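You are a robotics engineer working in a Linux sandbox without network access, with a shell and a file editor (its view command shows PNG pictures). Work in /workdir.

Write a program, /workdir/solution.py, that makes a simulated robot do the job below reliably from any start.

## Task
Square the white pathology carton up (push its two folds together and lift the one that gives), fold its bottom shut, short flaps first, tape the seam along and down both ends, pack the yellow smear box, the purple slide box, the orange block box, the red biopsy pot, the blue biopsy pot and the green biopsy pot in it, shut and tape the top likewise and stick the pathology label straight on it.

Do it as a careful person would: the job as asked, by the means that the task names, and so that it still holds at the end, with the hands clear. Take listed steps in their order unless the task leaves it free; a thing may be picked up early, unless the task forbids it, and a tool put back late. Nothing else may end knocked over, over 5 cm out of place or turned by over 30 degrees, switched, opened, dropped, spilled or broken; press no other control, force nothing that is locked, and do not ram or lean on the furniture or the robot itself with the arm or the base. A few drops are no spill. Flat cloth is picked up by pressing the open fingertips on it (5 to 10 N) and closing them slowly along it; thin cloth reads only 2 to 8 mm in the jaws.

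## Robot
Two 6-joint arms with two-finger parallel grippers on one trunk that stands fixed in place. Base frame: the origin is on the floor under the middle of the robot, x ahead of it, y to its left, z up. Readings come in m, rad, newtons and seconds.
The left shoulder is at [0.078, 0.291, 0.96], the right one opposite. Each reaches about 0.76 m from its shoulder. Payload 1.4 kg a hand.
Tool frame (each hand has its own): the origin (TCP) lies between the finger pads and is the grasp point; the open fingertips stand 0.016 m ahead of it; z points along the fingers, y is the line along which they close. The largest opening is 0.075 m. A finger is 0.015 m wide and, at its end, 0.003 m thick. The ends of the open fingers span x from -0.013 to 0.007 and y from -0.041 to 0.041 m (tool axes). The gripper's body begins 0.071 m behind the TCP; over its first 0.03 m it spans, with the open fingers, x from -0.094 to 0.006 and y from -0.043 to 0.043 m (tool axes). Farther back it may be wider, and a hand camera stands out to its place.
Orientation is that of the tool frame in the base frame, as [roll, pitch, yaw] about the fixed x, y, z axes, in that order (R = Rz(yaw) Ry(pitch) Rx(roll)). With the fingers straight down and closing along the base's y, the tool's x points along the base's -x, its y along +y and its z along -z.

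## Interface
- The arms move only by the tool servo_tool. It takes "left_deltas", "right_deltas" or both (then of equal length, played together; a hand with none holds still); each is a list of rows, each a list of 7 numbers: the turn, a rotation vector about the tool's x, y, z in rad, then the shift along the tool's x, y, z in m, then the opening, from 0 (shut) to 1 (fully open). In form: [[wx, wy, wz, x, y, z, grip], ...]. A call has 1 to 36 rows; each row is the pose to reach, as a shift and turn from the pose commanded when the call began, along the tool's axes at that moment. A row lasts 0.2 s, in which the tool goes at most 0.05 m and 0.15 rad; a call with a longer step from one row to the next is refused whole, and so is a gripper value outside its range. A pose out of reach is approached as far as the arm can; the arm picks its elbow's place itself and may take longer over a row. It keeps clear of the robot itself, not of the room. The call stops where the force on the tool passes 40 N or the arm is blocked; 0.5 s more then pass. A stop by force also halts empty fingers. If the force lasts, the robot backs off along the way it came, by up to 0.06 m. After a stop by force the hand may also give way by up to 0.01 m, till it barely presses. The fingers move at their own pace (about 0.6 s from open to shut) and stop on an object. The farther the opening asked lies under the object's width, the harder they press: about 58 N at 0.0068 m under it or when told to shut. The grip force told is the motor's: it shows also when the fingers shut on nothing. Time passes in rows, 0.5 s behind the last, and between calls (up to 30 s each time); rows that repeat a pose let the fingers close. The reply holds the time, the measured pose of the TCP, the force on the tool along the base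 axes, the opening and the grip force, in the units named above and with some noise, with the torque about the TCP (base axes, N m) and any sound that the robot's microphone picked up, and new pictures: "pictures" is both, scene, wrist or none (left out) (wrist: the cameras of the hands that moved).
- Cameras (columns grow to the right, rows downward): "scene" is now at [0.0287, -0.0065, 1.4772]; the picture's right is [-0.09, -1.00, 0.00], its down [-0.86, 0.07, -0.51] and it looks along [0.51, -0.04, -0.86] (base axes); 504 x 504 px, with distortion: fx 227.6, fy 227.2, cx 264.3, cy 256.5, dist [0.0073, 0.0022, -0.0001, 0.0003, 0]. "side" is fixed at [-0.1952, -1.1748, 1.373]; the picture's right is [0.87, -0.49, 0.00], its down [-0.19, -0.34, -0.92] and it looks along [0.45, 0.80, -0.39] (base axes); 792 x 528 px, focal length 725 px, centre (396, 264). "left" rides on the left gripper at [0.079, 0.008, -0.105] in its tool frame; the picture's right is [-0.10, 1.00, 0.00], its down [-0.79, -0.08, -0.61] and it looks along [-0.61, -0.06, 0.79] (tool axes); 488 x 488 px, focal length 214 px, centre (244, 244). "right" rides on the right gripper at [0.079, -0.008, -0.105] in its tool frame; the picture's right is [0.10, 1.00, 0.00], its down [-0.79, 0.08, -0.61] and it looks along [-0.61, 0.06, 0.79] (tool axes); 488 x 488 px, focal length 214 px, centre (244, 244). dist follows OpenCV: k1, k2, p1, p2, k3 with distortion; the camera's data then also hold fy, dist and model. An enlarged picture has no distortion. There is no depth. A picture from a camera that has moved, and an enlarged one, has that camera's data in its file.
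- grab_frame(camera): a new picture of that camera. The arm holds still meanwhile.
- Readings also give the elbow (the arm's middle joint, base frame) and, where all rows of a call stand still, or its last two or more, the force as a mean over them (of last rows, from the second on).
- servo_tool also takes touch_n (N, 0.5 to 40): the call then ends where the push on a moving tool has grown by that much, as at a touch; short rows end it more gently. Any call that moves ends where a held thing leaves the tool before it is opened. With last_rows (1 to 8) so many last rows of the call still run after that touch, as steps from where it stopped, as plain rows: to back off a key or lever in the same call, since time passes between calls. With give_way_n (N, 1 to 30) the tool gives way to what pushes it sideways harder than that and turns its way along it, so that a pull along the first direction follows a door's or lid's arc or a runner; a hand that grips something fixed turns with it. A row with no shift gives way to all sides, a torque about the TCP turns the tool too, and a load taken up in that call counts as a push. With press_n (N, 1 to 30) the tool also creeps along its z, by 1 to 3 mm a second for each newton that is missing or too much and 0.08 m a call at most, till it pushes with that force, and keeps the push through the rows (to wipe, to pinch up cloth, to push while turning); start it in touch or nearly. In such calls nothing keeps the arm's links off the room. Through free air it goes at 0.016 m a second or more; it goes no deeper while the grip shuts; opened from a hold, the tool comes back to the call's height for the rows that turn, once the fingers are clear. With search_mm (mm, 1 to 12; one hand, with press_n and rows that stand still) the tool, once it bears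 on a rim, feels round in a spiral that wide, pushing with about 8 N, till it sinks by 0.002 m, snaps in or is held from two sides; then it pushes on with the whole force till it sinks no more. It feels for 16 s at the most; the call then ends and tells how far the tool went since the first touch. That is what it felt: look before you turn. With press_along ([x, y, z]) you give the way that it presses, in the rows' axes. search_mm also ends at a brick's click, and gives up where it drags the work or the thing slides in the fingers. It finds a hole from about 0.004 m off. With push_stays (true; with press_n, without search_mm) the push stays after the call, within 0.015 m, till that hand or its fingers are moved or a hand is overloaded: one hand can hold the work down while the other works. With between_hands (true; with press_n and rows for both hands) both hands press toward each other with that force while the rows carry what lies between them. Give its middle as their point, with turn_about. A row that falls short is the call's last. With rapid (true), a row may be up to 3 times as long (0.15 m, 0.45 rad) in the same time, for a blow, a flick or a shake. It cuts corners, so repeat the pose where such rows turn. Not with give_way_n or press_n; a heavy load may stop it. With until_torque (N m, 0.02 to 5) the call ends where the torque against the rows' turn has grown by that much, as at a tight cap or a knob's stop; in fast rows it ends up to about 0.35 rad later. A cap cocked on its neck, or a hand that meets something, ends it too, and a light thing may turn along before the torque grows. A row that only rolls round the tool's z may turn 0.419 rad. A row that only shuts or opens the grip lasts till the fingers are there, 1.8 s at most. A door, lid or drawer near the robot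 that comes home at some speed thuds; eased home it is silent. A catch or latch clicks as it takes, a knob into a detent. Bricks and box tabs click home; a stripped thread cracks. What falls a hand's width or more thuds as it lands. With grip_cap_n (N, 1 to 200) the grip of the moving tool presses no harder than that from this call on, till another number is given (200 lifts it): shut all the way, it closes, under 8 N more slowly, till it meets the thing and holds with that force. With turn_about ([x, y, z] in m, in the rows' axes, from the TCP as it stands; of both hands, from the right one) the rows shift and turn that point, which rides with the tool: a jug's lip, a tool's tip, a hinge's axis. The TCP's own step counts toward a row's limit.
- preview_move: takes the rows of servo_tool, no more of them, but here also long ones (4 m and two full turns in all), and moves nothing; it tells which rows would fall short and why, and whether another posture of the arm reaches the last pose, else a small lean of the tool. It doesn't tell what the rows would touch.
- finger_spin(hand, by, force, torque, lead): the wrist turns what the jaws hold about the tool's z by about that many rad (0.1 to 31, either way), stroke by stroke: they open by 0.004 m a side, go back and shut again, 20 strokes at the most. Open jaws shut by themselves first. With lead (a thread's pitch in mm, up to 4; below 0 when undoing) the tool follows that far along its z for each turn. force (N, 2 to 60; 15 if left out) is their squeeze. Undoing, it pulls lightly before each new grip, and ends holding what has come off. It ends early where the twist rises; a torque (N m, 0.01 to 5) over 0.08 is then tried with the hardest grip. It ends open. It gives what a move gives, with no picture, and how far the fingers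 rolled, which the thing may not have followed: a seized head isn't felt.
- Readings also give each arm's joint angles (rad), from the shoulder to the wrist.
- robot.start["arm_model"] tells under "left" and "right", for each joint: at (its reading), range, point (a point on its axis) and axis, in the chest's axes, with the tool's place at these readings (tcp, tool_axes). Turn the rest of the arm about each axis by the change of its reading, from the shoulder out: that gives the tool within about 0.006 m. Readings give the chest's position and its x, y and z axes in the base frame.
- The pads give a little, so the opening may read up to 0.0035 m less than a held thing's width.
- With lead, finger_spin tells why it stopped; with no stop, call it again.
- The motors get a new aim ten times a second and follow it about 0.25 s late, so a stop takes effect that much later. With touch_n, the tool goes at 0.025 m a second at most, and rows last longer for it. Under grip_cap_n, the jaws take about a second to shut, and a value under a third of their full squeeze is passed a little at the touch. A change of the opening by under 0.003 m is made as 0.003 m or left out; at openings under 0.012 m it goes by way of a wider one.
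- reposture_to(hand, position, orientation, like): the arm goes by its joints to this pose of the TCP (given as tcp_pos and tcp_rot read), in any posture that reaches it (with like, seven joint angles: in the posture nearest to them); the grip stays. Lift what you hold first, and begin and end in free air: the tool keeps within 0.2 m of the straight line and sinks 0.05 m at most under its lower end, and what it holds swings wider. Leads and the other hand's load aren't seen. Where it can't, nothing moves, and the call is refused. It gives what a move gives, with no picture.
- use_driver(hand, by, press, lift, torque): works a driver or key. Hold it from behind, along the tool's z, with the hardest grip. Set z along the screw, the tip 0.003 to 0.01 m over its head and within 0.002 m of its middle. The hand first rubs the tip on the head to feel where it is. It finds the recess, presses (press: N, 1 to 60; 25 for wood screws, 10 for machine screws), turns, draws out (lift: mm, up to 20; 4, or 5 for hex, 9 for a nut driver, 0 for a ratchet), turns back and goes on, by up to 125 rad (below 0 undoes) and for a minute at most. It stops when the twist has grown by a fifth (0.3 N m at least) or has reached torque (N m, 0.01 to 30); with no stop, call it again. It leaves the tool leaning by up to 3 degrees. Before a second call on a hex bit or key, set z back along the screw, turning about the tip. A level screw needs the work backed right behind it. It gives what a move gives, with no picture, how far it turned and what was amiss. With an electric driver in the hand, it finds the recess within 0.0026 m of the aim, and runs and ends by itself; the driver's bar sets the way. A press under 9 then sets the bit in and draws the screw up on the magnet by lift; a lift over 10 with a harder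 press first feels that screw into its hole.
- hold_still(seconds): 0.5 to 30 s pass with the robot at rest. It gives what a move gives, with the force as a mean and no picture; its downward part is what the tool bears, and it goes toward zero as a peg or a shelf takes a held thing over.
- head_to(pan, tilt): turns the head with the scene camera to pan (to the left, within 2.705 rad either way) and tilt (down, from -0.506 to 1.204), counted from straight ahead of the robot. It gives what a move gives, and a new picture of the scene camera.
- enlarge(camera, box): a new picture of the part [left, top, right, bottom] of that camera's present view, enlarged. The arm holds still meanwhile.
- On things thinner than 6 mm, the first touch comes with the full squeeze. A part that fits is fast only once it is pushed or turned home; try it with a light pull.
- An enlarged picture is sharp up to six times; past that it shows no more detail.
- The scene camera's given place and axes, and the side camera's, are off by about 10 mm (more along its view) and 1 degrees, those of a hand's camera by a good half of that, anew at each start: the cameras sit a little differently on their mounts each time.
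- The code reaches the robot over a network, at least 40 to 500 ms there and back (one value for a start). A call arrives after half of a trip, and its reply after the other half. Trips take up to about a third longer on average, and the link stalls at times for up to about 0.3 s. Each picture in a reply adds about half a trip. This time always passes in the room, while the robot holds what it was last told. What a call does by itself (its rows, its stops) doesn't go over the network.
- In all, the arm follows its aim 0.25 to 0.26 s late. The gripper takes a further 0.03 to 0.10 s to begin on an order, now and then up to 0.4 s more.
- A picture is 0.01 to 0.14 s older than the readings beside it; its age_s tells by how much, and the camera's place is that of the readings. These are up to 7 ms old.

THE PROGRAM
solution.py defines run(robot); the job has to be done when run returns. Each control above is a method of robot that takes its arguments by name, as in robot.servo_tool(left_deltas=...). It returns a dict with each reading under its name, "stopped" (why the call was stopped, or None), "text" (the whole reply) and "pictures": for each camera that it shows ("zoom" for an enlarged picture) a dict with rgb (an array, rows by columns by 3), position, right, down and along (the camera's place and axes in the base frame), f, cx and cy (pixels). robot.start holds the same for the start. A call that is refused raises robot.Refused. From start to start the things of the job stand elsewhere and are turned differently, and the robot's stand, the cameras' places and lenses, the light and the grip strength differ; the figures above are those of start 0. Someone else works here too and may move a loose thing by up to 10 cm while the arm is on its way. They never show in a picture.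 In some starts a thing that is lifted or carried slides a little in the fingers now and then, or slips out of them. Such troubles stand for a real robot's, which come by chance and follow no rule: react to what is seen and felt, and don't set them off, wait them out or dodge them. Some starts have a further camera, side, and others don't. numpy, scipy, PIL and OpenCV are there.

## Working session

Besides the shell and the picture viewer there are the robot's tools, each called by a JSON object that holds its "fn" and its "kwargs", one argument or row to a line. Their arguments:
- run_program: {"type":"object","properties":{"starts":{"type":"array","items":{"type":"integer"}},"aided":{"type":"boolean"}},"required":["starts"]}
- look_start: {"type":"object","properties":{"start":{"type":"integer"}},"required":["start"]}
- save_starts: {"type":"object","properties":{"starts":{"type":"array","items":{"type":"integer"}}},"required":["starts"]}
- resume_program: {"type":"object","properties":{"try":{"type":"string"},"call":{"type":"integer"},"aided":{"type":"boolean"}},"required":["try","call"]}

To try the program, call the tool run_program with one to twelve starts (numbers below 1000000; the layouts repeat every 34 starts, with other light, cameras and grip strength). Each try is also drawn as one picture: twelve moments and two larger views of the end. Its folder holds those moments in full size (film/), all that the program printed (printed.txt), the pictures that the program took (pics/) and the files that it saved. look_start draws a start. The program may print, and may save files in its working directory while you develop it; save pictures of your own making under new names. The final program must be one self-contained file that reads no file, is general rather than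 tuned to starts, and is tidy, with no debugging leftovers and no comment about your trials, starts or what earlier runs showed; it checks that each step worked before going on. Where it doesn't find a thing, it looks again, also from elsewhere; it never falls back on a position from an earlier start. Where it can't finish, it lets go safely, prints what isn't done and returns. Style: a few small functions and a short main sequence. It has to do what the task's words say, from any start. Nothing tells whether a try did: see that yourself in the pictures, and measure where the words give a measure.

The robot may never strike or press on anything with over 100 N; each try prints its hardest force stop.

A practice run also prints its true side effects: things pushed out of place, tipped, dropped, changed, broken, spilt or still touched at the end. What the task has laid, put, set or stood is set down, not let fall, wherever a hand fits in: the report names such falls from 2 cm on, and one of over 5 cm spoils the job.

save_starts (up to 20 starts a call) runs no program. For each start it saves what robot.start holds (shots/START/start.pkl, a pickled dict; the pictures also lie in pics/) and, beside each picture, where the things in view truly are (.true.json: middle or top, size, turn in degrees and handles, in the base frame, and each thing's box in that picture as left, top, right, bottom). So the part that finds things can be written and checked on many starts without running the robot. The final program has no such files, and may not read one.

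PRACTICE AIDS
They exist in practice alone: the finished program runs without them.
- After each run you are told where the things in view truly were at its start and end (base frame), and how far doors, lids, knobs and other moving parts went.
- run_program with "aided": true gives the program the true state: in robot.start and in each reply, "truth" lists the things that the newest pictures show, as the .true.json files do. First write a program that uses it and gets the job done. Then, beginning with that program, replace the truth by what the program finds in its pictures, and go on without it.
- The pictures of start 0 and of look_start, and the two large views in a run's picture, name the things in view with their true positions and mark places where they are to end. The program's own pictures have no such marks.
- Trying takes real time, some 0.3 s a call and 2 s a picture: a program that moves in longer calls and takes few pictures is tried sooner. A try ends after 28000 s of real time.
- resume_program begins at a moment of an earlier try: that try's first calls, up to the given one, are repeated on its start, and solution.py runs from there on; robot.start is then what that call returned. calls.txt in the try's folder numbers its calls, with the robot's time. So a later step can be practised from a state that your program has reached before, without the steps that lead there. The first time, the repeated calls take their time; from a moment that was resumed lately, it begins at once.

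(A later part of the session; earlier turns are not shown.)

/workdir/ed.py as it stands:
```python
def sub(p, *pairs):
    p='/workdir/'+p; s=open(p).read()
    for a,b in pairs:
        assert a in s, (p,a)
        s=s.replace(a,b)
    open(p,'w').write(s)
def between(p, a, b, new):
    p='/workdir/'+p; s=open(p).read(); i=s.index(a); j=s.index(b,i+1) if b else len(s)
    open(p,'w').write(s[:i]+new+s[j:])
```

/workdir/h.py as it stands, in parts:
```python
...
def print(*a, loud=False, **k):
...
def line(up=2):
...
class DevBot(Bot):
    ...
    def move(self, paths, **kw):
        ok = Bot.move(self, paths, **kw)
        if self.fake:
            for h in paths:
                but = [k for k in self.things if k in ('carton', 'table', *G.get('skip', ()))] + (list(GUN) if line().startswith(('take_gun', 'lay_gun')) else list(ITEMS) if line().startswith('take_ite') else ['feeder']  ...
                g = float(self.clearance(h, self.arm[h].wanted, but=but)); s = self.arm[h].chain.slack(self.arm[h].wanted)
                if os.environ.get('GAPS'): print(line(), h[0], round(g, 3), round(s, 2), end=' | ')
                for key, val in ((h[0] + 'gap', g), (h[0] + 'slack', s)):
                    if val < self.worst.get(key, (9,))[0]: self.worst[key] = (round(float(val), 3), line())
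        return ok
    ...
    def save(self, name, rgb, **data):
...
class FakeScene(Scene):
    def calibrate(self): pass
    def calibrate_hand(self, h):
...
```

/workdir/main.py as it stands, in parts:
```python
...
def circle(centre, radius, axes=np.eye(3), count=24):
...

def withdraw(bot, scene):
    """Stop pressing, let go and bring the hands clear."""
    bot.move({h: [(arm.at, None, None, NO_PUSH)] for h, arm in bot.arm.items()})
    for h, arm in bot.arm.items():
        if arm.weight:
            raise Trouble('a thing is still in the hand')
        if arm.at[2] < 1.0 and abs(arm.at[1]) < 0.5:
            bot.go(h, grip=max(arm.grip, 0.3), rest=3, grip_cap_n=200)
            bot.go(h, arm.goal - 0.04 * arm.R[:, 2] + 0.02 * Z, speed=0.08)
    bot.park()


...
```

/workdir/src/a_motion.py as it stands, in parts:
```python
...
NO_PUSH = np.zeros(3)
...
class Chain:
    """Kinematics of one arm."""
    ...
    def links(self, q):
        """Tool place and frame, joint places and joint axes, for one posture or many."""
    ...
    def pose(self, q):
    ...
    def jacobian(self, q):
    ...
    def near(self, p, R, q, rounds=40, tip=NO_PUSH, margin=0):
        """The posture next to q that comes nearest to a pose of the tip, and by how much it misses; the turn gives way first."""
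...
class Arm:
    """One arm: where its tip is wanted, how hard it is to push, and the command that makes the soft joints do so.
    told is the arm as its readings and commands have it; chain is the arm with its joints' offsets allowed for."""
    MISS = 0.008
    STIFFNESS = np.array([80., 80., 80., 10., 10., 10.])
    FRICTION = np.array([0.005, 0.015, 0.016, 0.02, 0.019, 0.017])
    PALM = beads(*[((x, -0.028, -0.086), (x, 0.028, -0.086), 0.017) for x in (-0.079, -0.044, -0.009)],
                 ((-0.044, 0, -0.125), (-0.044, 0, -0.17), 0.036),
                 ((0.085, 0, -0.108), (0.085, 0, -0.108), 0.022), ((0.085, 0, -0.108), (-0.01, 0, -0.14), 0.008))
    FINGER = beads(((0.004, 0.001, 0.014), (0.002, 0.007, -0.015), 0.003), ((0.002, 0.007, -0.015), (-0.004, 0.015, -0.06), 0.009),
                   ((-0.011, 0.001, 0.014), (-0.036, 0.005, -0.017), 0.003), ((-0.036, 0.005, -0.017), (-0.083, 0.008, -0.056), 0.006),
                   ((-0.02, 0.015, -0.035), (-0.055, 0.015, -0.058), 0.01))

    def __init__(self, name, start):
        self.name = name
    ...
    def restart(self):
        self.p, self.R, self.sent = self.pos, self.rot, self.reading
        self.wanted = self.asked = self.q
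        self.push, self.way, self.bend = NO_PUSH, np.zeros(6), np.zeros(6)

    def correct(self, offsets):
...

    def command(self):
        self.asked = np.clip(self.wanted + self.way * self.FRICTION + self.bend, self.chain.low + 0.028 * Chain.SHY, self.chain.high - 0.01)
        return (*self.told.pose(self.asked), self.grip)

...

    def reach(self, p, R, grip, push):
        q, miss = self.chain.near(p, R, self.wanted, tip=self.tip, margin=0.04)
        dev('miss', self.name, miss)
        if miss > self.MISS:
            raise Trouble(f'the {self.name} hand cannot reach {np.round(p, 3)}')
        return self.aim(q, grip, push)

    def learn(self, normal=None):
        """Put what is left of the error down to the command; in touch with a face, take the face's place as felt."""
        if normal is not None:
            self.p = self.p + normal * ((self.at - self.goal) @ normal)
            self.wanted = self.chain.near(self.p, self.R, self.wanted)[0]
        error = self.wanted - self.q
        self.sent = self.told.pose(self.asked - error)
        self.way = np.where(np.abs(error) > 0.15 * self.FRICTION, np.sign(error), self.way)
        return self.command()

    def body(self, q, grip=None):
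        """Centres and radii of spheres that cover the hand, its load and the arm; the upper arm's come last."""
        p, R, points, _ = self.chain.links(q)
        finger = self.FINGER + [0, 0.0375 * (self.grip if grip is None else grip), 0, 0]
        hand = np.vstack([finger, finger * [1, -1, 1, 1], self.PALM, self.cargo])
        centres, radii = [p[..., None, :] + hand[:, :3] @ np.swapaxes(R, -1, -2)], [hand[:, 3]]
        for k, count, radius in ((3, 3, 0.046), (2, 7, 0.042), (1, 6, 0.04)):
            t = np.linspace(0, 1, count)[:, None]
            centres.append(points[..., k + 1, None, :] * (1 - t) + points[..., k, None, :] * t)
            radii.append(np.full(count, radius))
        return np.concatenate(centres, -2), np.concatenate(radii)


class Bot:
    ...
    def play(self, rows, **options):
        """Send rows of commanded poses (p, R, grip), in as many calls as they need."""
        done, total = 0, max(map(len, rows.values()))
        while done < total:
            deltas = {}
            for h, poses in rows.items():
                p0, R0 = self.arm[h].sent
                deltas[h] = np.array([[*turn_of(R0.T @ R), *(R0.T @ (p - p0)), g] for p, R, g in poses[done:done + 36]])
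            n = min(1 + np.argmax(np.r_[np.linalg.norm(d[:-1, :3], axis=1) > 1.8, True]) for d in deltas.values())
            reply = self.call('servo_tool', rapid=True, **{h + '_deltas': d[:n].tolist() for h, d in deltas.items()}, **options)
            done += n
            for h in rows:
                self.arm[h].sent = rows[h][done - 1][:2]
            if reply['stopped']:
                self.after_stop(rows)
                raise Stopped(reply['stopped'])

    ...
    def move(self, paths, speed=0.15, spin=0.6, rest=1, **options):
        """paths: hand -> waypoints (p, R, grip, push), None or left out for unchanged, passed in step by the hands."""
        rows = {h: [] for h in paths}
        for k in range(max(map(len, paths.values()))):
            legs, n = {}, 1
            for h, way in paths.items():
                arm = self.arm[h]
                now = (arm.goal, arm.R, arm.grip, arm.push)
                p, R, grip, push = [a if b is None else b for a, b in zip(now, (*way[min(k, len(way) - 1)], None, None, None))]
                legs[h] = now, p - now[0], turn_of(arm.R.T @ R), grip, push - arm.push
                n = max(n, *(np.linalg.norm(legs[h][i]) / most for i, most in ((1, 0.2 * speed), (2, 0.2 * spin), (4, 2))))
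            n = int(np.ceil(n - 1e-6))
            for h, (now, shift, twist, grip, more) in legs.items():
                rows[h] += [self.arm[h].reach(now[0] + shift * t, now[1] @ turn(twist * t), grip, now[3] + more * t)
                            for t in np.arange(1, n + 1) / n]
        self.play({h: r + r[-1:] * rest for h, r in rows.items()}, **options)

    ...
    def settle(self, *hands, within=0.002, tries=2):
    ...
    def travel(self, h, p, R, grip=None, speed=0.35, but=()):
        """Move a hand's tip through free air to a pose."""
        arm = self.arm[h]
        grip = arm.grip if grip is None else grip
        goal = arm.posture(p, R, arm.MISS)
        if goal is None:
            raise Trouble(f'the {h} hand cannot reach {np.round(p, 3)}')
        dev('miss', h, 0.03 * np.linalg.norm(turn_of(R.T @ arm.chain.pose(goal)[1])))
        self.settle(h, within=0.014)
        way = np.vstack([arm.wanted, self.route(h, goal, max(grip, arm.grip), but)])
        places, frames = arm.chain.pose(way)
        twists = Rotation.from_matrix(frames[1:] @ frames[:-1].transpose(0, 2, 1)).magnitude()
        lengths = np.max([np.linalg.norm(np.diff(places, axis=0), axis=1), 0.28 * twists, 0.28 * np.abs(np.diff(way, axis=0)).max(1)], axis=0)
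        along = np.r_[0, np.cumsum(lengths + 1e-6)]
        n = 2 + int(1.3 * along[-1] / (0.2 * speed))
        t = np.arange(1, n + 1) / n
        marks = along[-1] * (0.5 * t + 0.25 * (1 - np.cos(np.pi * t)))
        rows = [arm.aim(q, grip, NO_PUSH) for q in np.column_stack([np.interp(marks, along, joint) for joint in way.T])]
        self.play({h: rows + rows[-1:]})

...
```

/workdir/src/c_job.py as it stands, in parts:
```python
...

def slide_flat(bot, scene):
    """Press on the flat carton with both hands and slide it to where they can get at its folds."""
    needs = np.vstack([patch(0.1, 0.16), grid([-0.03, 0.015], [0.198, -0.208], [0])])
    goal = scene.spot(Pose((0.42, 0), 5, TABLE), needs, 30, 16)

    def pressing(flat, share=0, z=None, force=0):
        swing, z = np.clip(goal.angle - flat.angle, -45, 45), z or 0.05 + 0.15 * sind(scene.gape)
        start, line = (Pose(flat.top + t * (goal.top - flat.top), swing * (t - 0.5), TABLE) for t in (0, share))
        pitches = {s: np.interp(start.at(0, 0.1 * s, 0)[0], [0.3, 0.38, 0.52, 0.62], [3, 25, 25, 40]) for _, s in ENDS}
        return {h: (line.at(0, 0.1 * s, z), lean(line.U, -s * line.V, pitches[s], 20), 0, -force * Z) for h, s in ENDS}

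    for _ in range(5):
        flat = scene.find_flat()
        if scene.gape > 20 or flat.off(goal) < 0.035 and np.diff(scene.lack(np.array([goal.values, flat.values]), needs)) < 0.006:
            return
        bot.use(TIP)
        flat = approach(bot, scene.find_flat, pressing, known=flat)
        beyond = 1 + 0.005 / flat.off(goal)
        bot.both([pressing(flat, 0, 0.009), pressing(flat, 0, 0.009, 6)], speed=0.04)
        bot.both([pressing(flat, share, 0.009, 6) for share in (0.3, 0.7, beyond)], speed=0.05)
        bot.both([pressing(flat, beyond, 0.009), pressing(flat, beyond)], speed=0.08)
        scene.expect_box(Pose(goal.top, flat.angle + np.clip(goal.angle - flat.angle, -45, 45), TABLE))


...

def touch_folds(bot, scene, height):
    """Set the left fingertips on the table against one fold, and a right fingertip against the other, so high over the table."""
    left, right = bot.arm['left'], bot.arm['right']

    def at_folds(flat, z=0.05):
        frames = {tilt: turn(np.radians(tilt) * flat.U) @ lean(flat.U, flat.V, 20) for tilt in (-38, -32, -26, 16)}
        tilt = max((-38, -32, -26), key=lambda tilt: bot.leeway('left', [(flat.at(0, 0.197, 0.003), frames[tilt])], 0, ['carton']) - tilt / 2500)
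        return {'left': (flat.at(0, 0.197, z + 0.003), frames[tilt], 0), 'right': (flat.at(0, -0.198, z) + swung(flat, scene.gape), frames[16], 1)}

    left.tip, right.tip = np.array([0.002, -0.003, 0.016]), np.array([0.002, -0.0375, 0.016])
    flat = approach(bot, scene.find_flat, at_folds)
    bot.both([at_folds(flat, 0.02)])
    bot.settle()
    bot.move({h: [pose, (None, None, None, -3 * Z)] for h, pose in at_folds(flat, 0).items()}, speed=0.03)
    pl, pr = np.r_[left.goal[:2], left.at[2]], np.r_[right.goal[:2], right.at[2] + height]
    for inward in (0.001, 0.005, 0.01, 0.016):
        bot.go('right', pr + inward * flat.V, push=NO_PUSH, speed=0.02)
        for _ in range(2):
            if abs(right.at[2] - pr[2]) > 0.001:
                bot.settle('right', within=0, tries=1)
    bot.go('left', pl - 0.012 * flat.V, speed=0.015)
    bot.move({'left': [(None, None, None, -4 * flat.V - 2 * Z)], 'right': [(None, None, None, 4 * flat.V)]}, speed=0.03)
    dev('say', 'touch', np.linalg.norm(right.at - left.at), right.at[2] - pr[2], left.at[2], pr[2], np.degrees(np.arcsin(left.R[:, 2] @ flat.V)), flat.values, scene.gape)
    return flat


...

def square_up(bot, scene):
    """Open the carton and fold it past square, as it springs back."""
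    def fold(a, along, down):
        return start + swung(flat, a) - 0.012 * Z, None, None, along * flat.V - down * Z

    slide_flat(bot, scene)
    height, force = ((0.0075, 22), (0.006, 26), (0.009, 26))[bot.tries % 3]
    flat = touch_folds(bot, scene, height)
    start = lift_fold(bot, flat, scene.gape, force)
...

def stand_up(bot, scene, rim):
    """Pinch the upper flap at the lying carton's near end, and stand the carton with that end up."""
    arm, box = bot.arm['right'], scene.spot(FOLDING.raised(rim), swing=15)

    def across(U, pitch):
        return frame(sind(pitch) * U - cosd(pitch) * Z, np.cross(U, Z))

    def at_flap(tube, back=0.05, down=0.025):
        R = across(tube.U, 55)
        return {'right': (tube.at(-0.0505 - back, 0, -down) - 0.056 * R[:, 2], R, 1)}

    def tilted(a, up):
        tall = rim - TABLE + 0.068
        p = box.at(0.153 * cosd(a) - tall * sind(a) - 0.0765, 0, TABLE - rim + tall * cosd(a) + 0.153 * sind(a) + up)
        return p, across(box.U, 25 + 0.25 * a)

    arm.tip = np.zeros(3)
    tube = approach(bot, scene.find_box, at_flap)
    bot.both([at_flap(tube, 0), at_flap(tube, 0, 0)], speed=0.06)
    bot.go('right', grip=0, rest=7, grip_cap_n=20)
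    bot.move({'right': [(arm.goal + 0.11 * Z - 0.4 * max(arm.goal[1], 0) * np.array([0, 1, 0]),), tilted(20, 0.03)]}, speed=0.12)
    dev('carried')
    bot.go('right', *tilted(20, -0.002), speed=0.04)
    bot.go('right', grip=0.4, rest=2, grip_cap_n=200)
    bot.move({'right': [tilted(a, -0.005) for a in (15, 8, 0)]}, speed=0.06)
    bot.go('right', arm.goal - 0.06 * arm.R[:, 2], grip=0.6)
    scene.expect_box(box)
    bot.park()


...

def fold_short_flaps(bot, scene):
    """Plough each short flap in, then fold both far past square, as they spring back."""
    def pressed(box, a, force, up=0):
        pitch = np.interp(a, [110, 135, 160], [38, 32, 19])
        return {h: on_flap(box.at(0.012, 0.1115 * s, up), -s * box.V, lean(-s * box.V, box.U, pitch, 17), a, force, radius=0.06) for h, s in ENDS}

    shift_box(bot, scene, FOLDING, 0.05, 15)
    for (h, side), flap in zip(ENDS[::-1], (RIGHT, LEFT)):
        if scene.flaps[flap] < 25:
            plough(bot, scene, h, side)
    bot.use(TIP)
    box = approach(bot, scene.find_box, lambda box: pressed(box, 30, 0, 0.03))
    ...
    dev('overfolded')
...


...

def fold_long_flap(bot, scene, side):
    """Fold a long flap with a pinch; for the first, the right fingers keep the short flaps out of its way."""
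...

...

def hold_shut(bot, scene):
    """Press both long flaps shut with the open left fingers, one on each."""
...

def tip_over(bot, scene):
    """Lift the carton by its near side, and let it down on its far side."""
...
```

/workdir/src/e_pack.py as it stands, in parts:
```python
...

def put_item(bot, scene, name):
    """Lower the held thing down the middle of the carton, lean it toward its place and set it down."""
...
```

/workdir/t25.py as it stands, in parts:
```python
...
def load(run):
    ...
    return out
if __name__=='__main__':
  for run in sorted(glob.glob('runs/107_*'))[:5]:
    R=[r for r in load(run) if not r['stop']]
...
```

```bash
cd /workdir; cat > t26.py <<'E'
from t25 import *
import cv2
from PIL import Image
def torque(a,q,weight,centre):
    p,R,pts,ax=a.told.links(q); loads=[(0.5*(pts[1]+pts[2]),15,2),(0.5*(pts[2]+pts[3]),12,3),(pts[4],6,4),(p-R@[0.03,0,0.1],8,6),(p+R@centre,weight,6)]
    return sum(np.r_[[np.cross(c-pts[j],w*Z)@ax[j] if j<n else 0 for j in range(6)]] for c,w,n in loads)
FREE=('survey','calibrat','take_gun','lay_gun','take_ite','put_item','plough','fold_sho','pinch','stand_up','slide_fl','touch_fo','hold_shu','clasp','tape','shift_bo','fold_lon','square_u','tip_over','pack','withdraw')
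def data(pattern='runs/107_*'):
    D=[]
    for k,run in enumerate(sorted(glob.glob(pattern))):
        for r in load(run):
            a=r['arm']; p=a.chain.pose(r['q'])[0]
            if r['stop'] or r['push'].any() or p[2]<0.8 or len(r['rows'])<5 or not r['line'].startswith(FREE): continue
            rows=r['rows']; tail=rows[-1]-rows[max(0,len(rows)-9)]; st=np.diff(rows[max(0,len(rows)-9):],axis=0)
            mono=(np.abs(tail)>0.1)&((st*np.sign(tail)).min(0)>-0.002)
            Jw=a.told.jacobian(r['q']).T@np.r_[r['weight']*Z,np.cross(a.told.pose(r['q'])[1]@r['centre'],r['weight']*Z)]/a.STIFFNESS
            D.append((k,r['h']=='left',np.sign(tail)*mono,r['dc']-Jw,torque(a,r['q'],r['weight'],r['centre']),r['weight'],r['q'],np.abs(st[-2]) if len(st)>1 else 0*tail))
    return D
if __name__=='__main__':
    D=data(); print(len(D)); img=np.full((600,1500,3),255,np.uint8)
    for j in range(6):
        ox,oy=(j%3)*500,(j//3)*300; T=np.array([d[4][j] if j else d[4][1] for d in D]); lo,hi=T.min(),T.max()
        for v in (-0.04,-0.02,0,0.02,0.04): cv2.line(img,(ox,int(oy+150-v*2000)),(ox+490,int(oy+150-v*2000)),(0,0,0) if v==0 else (210,210,210),1)
        cv2.putText(img,f'j{j} {lo:.1f}..{hi:.1f}',(ox+5,oy+15),0,0.5,(0,0,0),1)
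        for d,t in zip(D,T):
            if d[2][j]: cv2.circle(img,(int(ox+10+470*(t-lo)/(hi-lo)),int(oy+150-np.clip(d[3][j],-.07,.07)*2000)),2,(0,160,0) if d[5]>1 else (255,0,0) if d[2][j]>0 else (0,0,255),-1)
    Image.fromarray(img).save('v/a.png')
E
python t26.py
```

```text
1079
```

View /workdir/v/a.png

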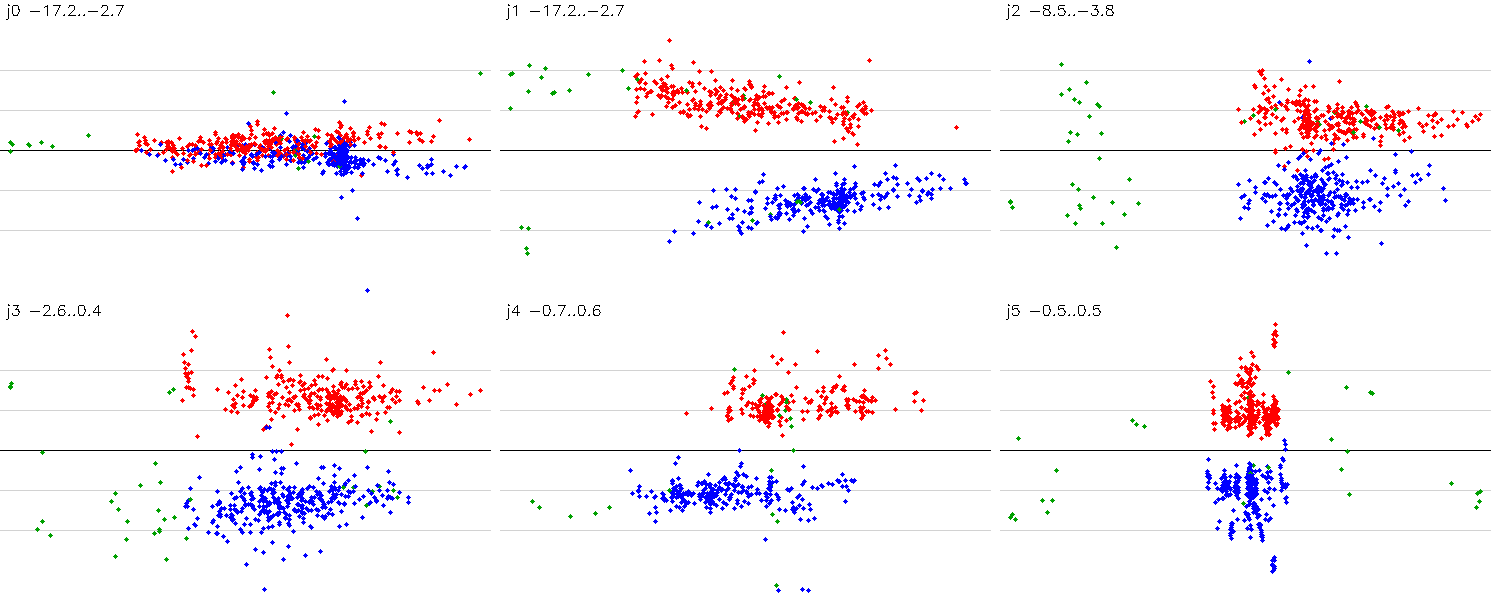

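```bash
cd /workdir; cat > t27.py <<'E'
from t26 import *
D=data(); K=np.array([d[0]*2+d[1] for d in D])
def rob(A,y):
    w=np.ones(len(y))
    for _ in range(8): x=np.linalg.lstsq(A*w[:,None],y*w,rcond=None)[0]; r=y-A@x; w=1/np.sqrt(1+(r/0.006)**2)
    return x,1.48*np.median(np.abs(r)),r
for j in range(6):
    s=np.array([d[2][j] for d in D]); k=s!=0; y=np.array([d[3][j] for d in D])[k]; T=np.array([d[4][j] for d in D])[k]; v=np.array([d[7][j] for d in D])[k]; g=np.array([d[5]>1 for d in D])[k]; s=s[k]
    A=np.column_stack([s,s*np.abs(T),np.ones(len(s)),T,s*v]); x,rms,r=rob(A,y)
    Ks=K[k]; per=np.column_stack([s*(Ks==i) for i in range(20)]); x2,rms2,r2=rob(np.hstack([per,A[:,1:]]),y)
    x3,rms3,r3=rob(np.hstack([per,A[:,[1,3,4]],np.abs(per)]),y)
    print(j,len(y),'f0,f|T|,c,cT,v',np.round(x,4).tolist(),f'rms {rms:.4f} per-arm f {rms2:.4f} +bias {rms3:.4f}; gun res {np.median(r[g]):.3f} {np.median((r*s)[g]):.3f}','\n    f',h.ii(x2[:20]*1000),'b',h.ii(x3[-20:]*1000))
E
python t27.py
```

```text
0 657 f0,f|T|,c,cT,v [0.0061, 0.0, -0.0005, 0.0, -0.0531] rms 0.0034 per-arm f 0.0032 +bias 0.0030; gun res 0.000 -0.001 
    f [7 6 5 5 7 11 5 7 7 7 5 8 5 5 6 8 4 9 8 7] b [0 -1 -1 -1 3 -2 0 -1 0 0 1 -1 0 0 -2 -1 -1 -2 -2 0]
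1 644 f0,f|T|,c,cT,v [0.0084, 0.002, -0.0029, 0.0001, -0.0232] rms 0.0051 per-arm f 0.0050 +bias 0.0045; gun res 0.001 0.002 
    f [8 9 8 7 10 8 8 8 8 8 10 7 11 9 9 7 8 10 7 8] b [-4 -4 -7 -3 -1 -2 -4 -2 -6 -5 -1 -2 -3 -2 -5 -4 -4 -3 -5 -4]
2 657 f0,f|T|,c,cT,v [0.0053, 0.0023, -0.0047, -0.0002, 0.0267] rms 0.0073 per-arm f 0.0069 +bias 0.0067; gun res 0.000 0.000 
    f [4 3 3 5 2 4 5 4 6 8 1 7 7 6 7 5 4 7 5 4] b [-4 -4 -3 -3 -7 -3 -4 -5 -3 -2 -5 -6 -5 -6 -1 -1 -4 -3 -2 0]
3 673 f0,f|T|,c,cT,v [0.0184, 0.0057, 0.0013, 0.0017, 0.058] rms 0.0063 per-arm f 0.0058 +bias 0.0055; gun res -0.000 -0.000 
    f [18 15 17 21 15 16 20 21 17 19 19 23 20 16 22 14 19 18 21 16] b [2 2 3 1 8 1 1 2 1 2 0 1 1 4 -2 0 2 3 -1 1]
4 526 f0,f|T|,c,cT,v [0.0182, 0.0018, 0.0002, 0.0062, 0.0601] rms 0.0043 per-arm f 0.0035 +bias 0.0035; gun res -0.002 0.001 
    f [20 19 18 18 19 19 21 20 18 21 17 21 15 15 16 16 18 16 18 15] b [0 1 0 1 2 0 1 -1 0 1 0 -1 0 1 0 1 0 0 0 0]
5 667 f0,f|T|,c,cT,v [0.0099, 0.0086, 0.0003, 0.0105, 0.1888] rms 0.0059 per-arm f 0.0054 +bias 0.0052; gun res -0.001 0.001 
    f [13 10 12 14 11 8 13 8 8 11 7 6 7 8 8 8 9 8 9 12] b [0 0 1 2 1 0 1 1 -1 1 0 4 2 1 1 -1 1 -1 0 -2]
```

```bash
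cd /workdir; cat >> t27.py <<'E'
print()
S=np.array([d[2] for d in D]); Q=np.array([d[6] for d in D]); TT=np.array([d[4] for d in D]); V=np.array([d[7] for d in D])
for j in range(6):
    k=S[:,j]!=0; s=S[k,j]; y=np.array([d[3][j] for d in D])[k]; T=TT[k,j]
    A=np.column_stack([s,s*np.abs(T),np.ones(len(s)),T,s*V[k,j]]); x,rms,r=rob(A,y)
    o=[i for i in range(6) if i!=j]; x2,rms2,_=rob(np.hstack([A,(S*V)[k][:,o]]),y); x3,rms3,_=rob(np.hstack([A,S[k][:,o]]),y)
    best=max((np.mean([abs(np.mean(np.clip(r,-.015,.015)[K[k]==i]*np.exp(1j*w*Q[k,j][K[k]==i])))**2*(K[k]==i).sum() for i in range(20)])/np.clip(r,-.015,.015).var(),w) for w in np.arange(1,200,0.5))
    print(j,f'{rms:.4f} speeds {rms2:.4f}',np.round(x2[4:],2).tolist(),f'signs {rms3:.4f}',h.ii(x3[5:]*1000),'ripple',np.round(best,1))
E
python t27.py | tail -6
```

```text
0 0.0034 speeds 0.0033 [-0.05, -0.02, 0.0, 0.0, -0.0, -0.0] signs 0.0034 [-1 0 0 0 0] ripple [3.1 1. ]
1 0.0051 speeds 0.0043 [-0.06, 0.0, -0.04, 0.0, 0.0, -0.0] signs 0.0044 [0 -2 1 0 0] ripple [2.1 1. ]
2 0.0073 speeds 0.0069 [0.01, 0.0, -0.04, -0.01, -0.01, 0.01] signs 0.0070 [0 -2 -1 -1 1] ripple [2.2 1. ]
3 0.0063 speeds 0.0062 [0.06, -0.01, 0.0, -0.02, 0.02, 0.0] signs 0.0061 [0 0 -1 1 1] ripple [3.2 1. ]
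4 0.0043 speeds 0.0045 [0.06, 0.02, -0.04, -0.03, -0.01, -0.01] signs 0.0044 [0 0 -1 -1 -1] ripple [2.1 2.5]
5 0.0059 speeds 0.0047 [0.16, -0.05, -0.0, 0.01, 0.0, 0.0] signs 0.0050 [-2 -1 1 1 -1] ripple [ 1.9 28.5]
```

```bash
cd /workdir; python - <<'E'
from ed import *
sub('src/a_motion.py',
("    FRICTION = np.array([0.005, 0.015, 0.016, 0.02, 0.019, 0.017])\n",
 "    FRICTION, DRAG = np.array([[0.0045, 0.0078, 0.006, 0.0195, 0.0195, 0.016], [0.001, 0.002, 0.0023, 0.0057, 0.004, 0.004]])\n    SAG = np.array([0, -0.0038, -0.0036, 0, 0, 0])\n"),
('''        self.wanted = self.asked = self.q
        self.push, self.way, self.bend = NO_PUSH, np.zeros(6), np.zeros(6)
''','''        self.wanted = self.turned = self.q
        self.push = NO_PUSH
        self.way, self.bend, self.trim, self.friction = np.zeros((4, 6))
'''))
between('src/a_motion.py',"    def command(self):","    def reach(self",'''    def lead(self):
        return self.way * self.friction + self.bend

    def command(self):
        asked = np.clip(self.wanted + self.lead() + self.trim, self.chain.low + 0.028 * Chain.SHY, self.chain.high - 0.01)
        return (*self.told.pose(asked), self.grip)

    def aim(self, q, grip, push):
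        """The joints give under the push and the load, and their friction grows with all that they bear."""
        self.p, self.R, points, axes = self.chain.links(q)
        self.wanted, self.grip, self.push = q, grip, push

        def torque(place, force, joints=6):
            return (np.cross(place - points, force) * axes).sum(1) * (np.arange(6) < joints)

        pushing, lifting = torque(self.goal, push), torque(self.p + self.R @ self.centre, self.weight * Z)
        own = (torque(points[1:3].mean(0), 15 * Z, 2) + torque(points[2:4].mean(0), 12 * Z, 3) + torque(points[4], 6 * Z, 4)
               + torque(self.p - self.R @ [0.03, 0, 0.1], 8 * Z))
        self.bend = (pushing + lifting) / self.STIFFNESS + self.SAG
        self.friction = self.FRICTION + self.DRAG * np.abs(pushing + lifting + own)
        urge = q + 0.15 * pushing / self.STIFFNESS
        turns = np.abs(urge - self.turned) > 0.0015
        self.way = np.where(turns, np.sign(urge - self.turned), self.way)
        self.turned = np.where(turns | ((urge - self.turned) * self.way > 0), urge, self.turned)
        return self.command()

''')
between('src/a_motion.py',"    def learn(self","    def body(self",'''    def learn(self, normal=None):
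        """Trim the command by what is left of the error; in touch with a face, take the face's place as felt."""
        if normal is not None:
            self.p = self.p + normal * ((self.at - self.goal) @ normal)
            before, self.wanted = self.wanted, self.chain.near(self.p, self.R, self.wanted)[0]
            self.turned = self.turned + self.wanted - before
        error = self.wanted - self.q
        self.trim = self.trim + error * np.where(error * self.way > 0, 0.9, 0.4)
        self.way = np.where(np.abs(error) > 0.003, np.sign(error), self.way)
        return self.command()

''')
sub('src/a_motion.py',
('''                self.arm[h].sent = rows[h][done - 1][:2]
''','''                arm = self.arm[h]
                arm.sent = arm.told.pose(arm.q + arm.lead()) if f'{h} hand out of reach' in reply['text'] else rows[h][done - 1][:2]
'''),
('''        self.settle(h, within=0.014)
        way = np.vstack''','''        self.settle(h, within=0.014)
        arm.trim = np.zeros(6)
        way = np.vstack'''))
E
cd runs; for s in 5 9 28 23; do echo "--- $s"; sed -n '/== longs/,$p' 107_start$s/log.txt | cut -c1-210 | tail -n +3 | tail -9; done; grep -E " tape " 107_start5/trace.txt | tail -7 | cut -c1-140; grep -E " tape " 107_start9/trace.txt | tail -4 | cut -c1-140;  grep -E " tape " 107_start28/trace.txt | tail -6 | cut -c1-140
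```

```text
--- 5
   fit 64 tape gun 0.85/150 [345 -310 -106] 
   fit 65 close 0.96/136 [338 -317 -104 -4] 
   fit 66 held 0.82/192 [2 -2 -14 -13 -11 -20] 
   true-model H, C, roller [0 1 0] [0 1 0] [1 1 1]
[-2 4 -14][-2 5 9]rip[-2 6 2][2 6 18]rip[-14 81 22]FAIL tape tape:1626 roll_alo:1601 the roller lost the carton call 471
--- 9
   fit 63 tape gun 0.82/151 [371 -409 53] 
   fit 64 close 0.97/143 [373 -404 53 -10] 
   fit 65 held 0.77/163 [-2 -1 19 13 6 -19] 
   true-model H, C, roller [-2 2 1] [-1 -1 0] [1 -5 -1]
[-2 9 9]rip[-3 11 -23][-1 12 -3][1 12 -4]rip[-2 30 31]ripFAIL tape tape:1626 roll_alo:1601 the roller lost the carton call 423
--- 28
   fit 78 tape gun 0.83/150 [364 -365 62] 
   fit 79 close 0.99/156 [358 -373 61 -1] 
   fit 80 held 0.81/178 [-5 -1 -5 -2 8 3] 
   true-model H, C, roller [3 -11 -6] [3 -10 -5] [3 -10 -4]
[1 8 -27][-1 11 15]rip[-2 12 5]rip[2 13 12][2 13 6]rip[-13 58 11][-6 11 9]rip[5 -9 9][5 -15 9]rip[-1 4 9]rip[-2 -5 10]rip   82 beside  bbf=90 bw=92 fbf=90 lbf=90 lw=88 rbf=90 [0.46, -0.089, 0.866] -36.0 90 l[1 
[-2 8 11]rip[-1 3 13][0 0 15]rip[0 5 16]rip[0 -4 14][-4 -3 11]rip   steep 62
[15 3 25]   [-0.6   -1.436 -2.565] [0.    0.098 0.025]
[14 9 26][-5 -15 23]rip[-10 -78 31]FAIL tape tape:1651 roll_alo:1601 the roller lost the carton call 522
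--- 23
   fit 59 tape gun 0.80/148 [440 -413 63] 
   fit 60 close 0.97/147 [437 -409 62 -14] 
   fit 61 held 0.39/171 [-1 1 14 -21 -118 5] 
FAIL tape tape:1620 sight_gu:135 sight_gu:995 the tape gun is not in the hand call 398
465 tape tape:1624 r[638 -123 863]e[-3 -2 -7]F[0 0 0]w22 q[-5 111 77 -34 56 51][0 1 0 0 0 1] 
466 tape tape:1625 r[617 -107 853]e[-2 -1 -14]F[0 0 0]w22 q[-3 99 103 -47 60 51][0 4 -2 2 0 1] 
467 tape roll_alo:1597 r[612 -103 853]e[-7 3 -14]F[-6 4 0]w22 q[-2 99 104 -48 59 52][0 4 -1 1 0 2] 
468 tape roll_alo:1597 r[611 -102 886]e[-2 -1 9]F[-6 4 0]w22 q[-2 87 113 -48 61 48][0 -5 4 0 1 -2] rip
469 tape roll_alo:1597 r[611 -103 889]e[-1 -1 2]F[-6 4 0]w22 q[-2 86 112 -47 60 48][0 -4 5 -2 1 -2] 
470 tape roll_alo:1597 r[613 -99 915]e[1 2 18]F[-6 4 0]w22 q[-2 86 105 -45 59 52][0 -3 0 -3 -1 2] rip
471 tape roll_alo:1597 r[542 -68 929]e[-69 32 22]F[-6 4 0]w22 q[3 86 104 -29 51 63][4 -2 1 10 -9 13] 
420 tape roll_alo:1597 r[616 -96 854]e[-3 -2 -23]F[-6 4 0]w22 q[0 111 83 -27 63 38][0 2 4 0 2 -1] 
421 tape roll_alo:1597 r[617 -93 884]e[-1 0 -3]F[-6 4 0]w22 q[0 105 84 -28 62 39][0 -3 7 -4 1 -1] 
422 tape roll_alo:1597 r[618 -92 893]e[1 1 -4]F[-6 4 0]w22 q[0 105 80 -26 61 39][0 -2 5 -5 0 0] rip
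423 tape roll_alo:1597 r[601 -84 938]e[-17 9 31]F[-6 4 0]w22 q[0 106 65 -13 58 47][0 -1 -5 3 -4 8] rip
517 tape tape:1645 r[408 63 934]e[6 14 24]F[-1 -1 -3]w22 q[127 15 225 -85 185 -105][1 -1 -1 -6 -1 -4] 
518 tape tape:1645 r[408 63 934]e[6 14 25]F[-1 -1 -3]w22 q[127 15 225 -86 185 -105][1 -1 -1 -6 -1 -4] 
519 tape tape:1649 l[503 51 918]e[-2 -1 -2]F[-3 2 -18]w0 q[23 72 133 60 62 -7][0 0 1 -1 1 3] 
520 tape roll_alo:1597 r[408 62 936]e[7 13 26]F[2 -1 -2]w22 q[127 15 226 -86 186 -106][1 -1 -1 -6 0 -4] 
521 tape roll_alo:1597 r[416 32 933]e[16 -18 23]F[5 -4 -2]w22 q[125 15 226 -82 193 -108][-2 -1 -1 -3 6 -7] rip
522 tape roll_alo:1597 r[464 -9 931]e[44 -45 31]F[5 -4 -2]w22 q[111 15 232 -90 183 -113][-9 -1 1 -5 3 -11] 
```

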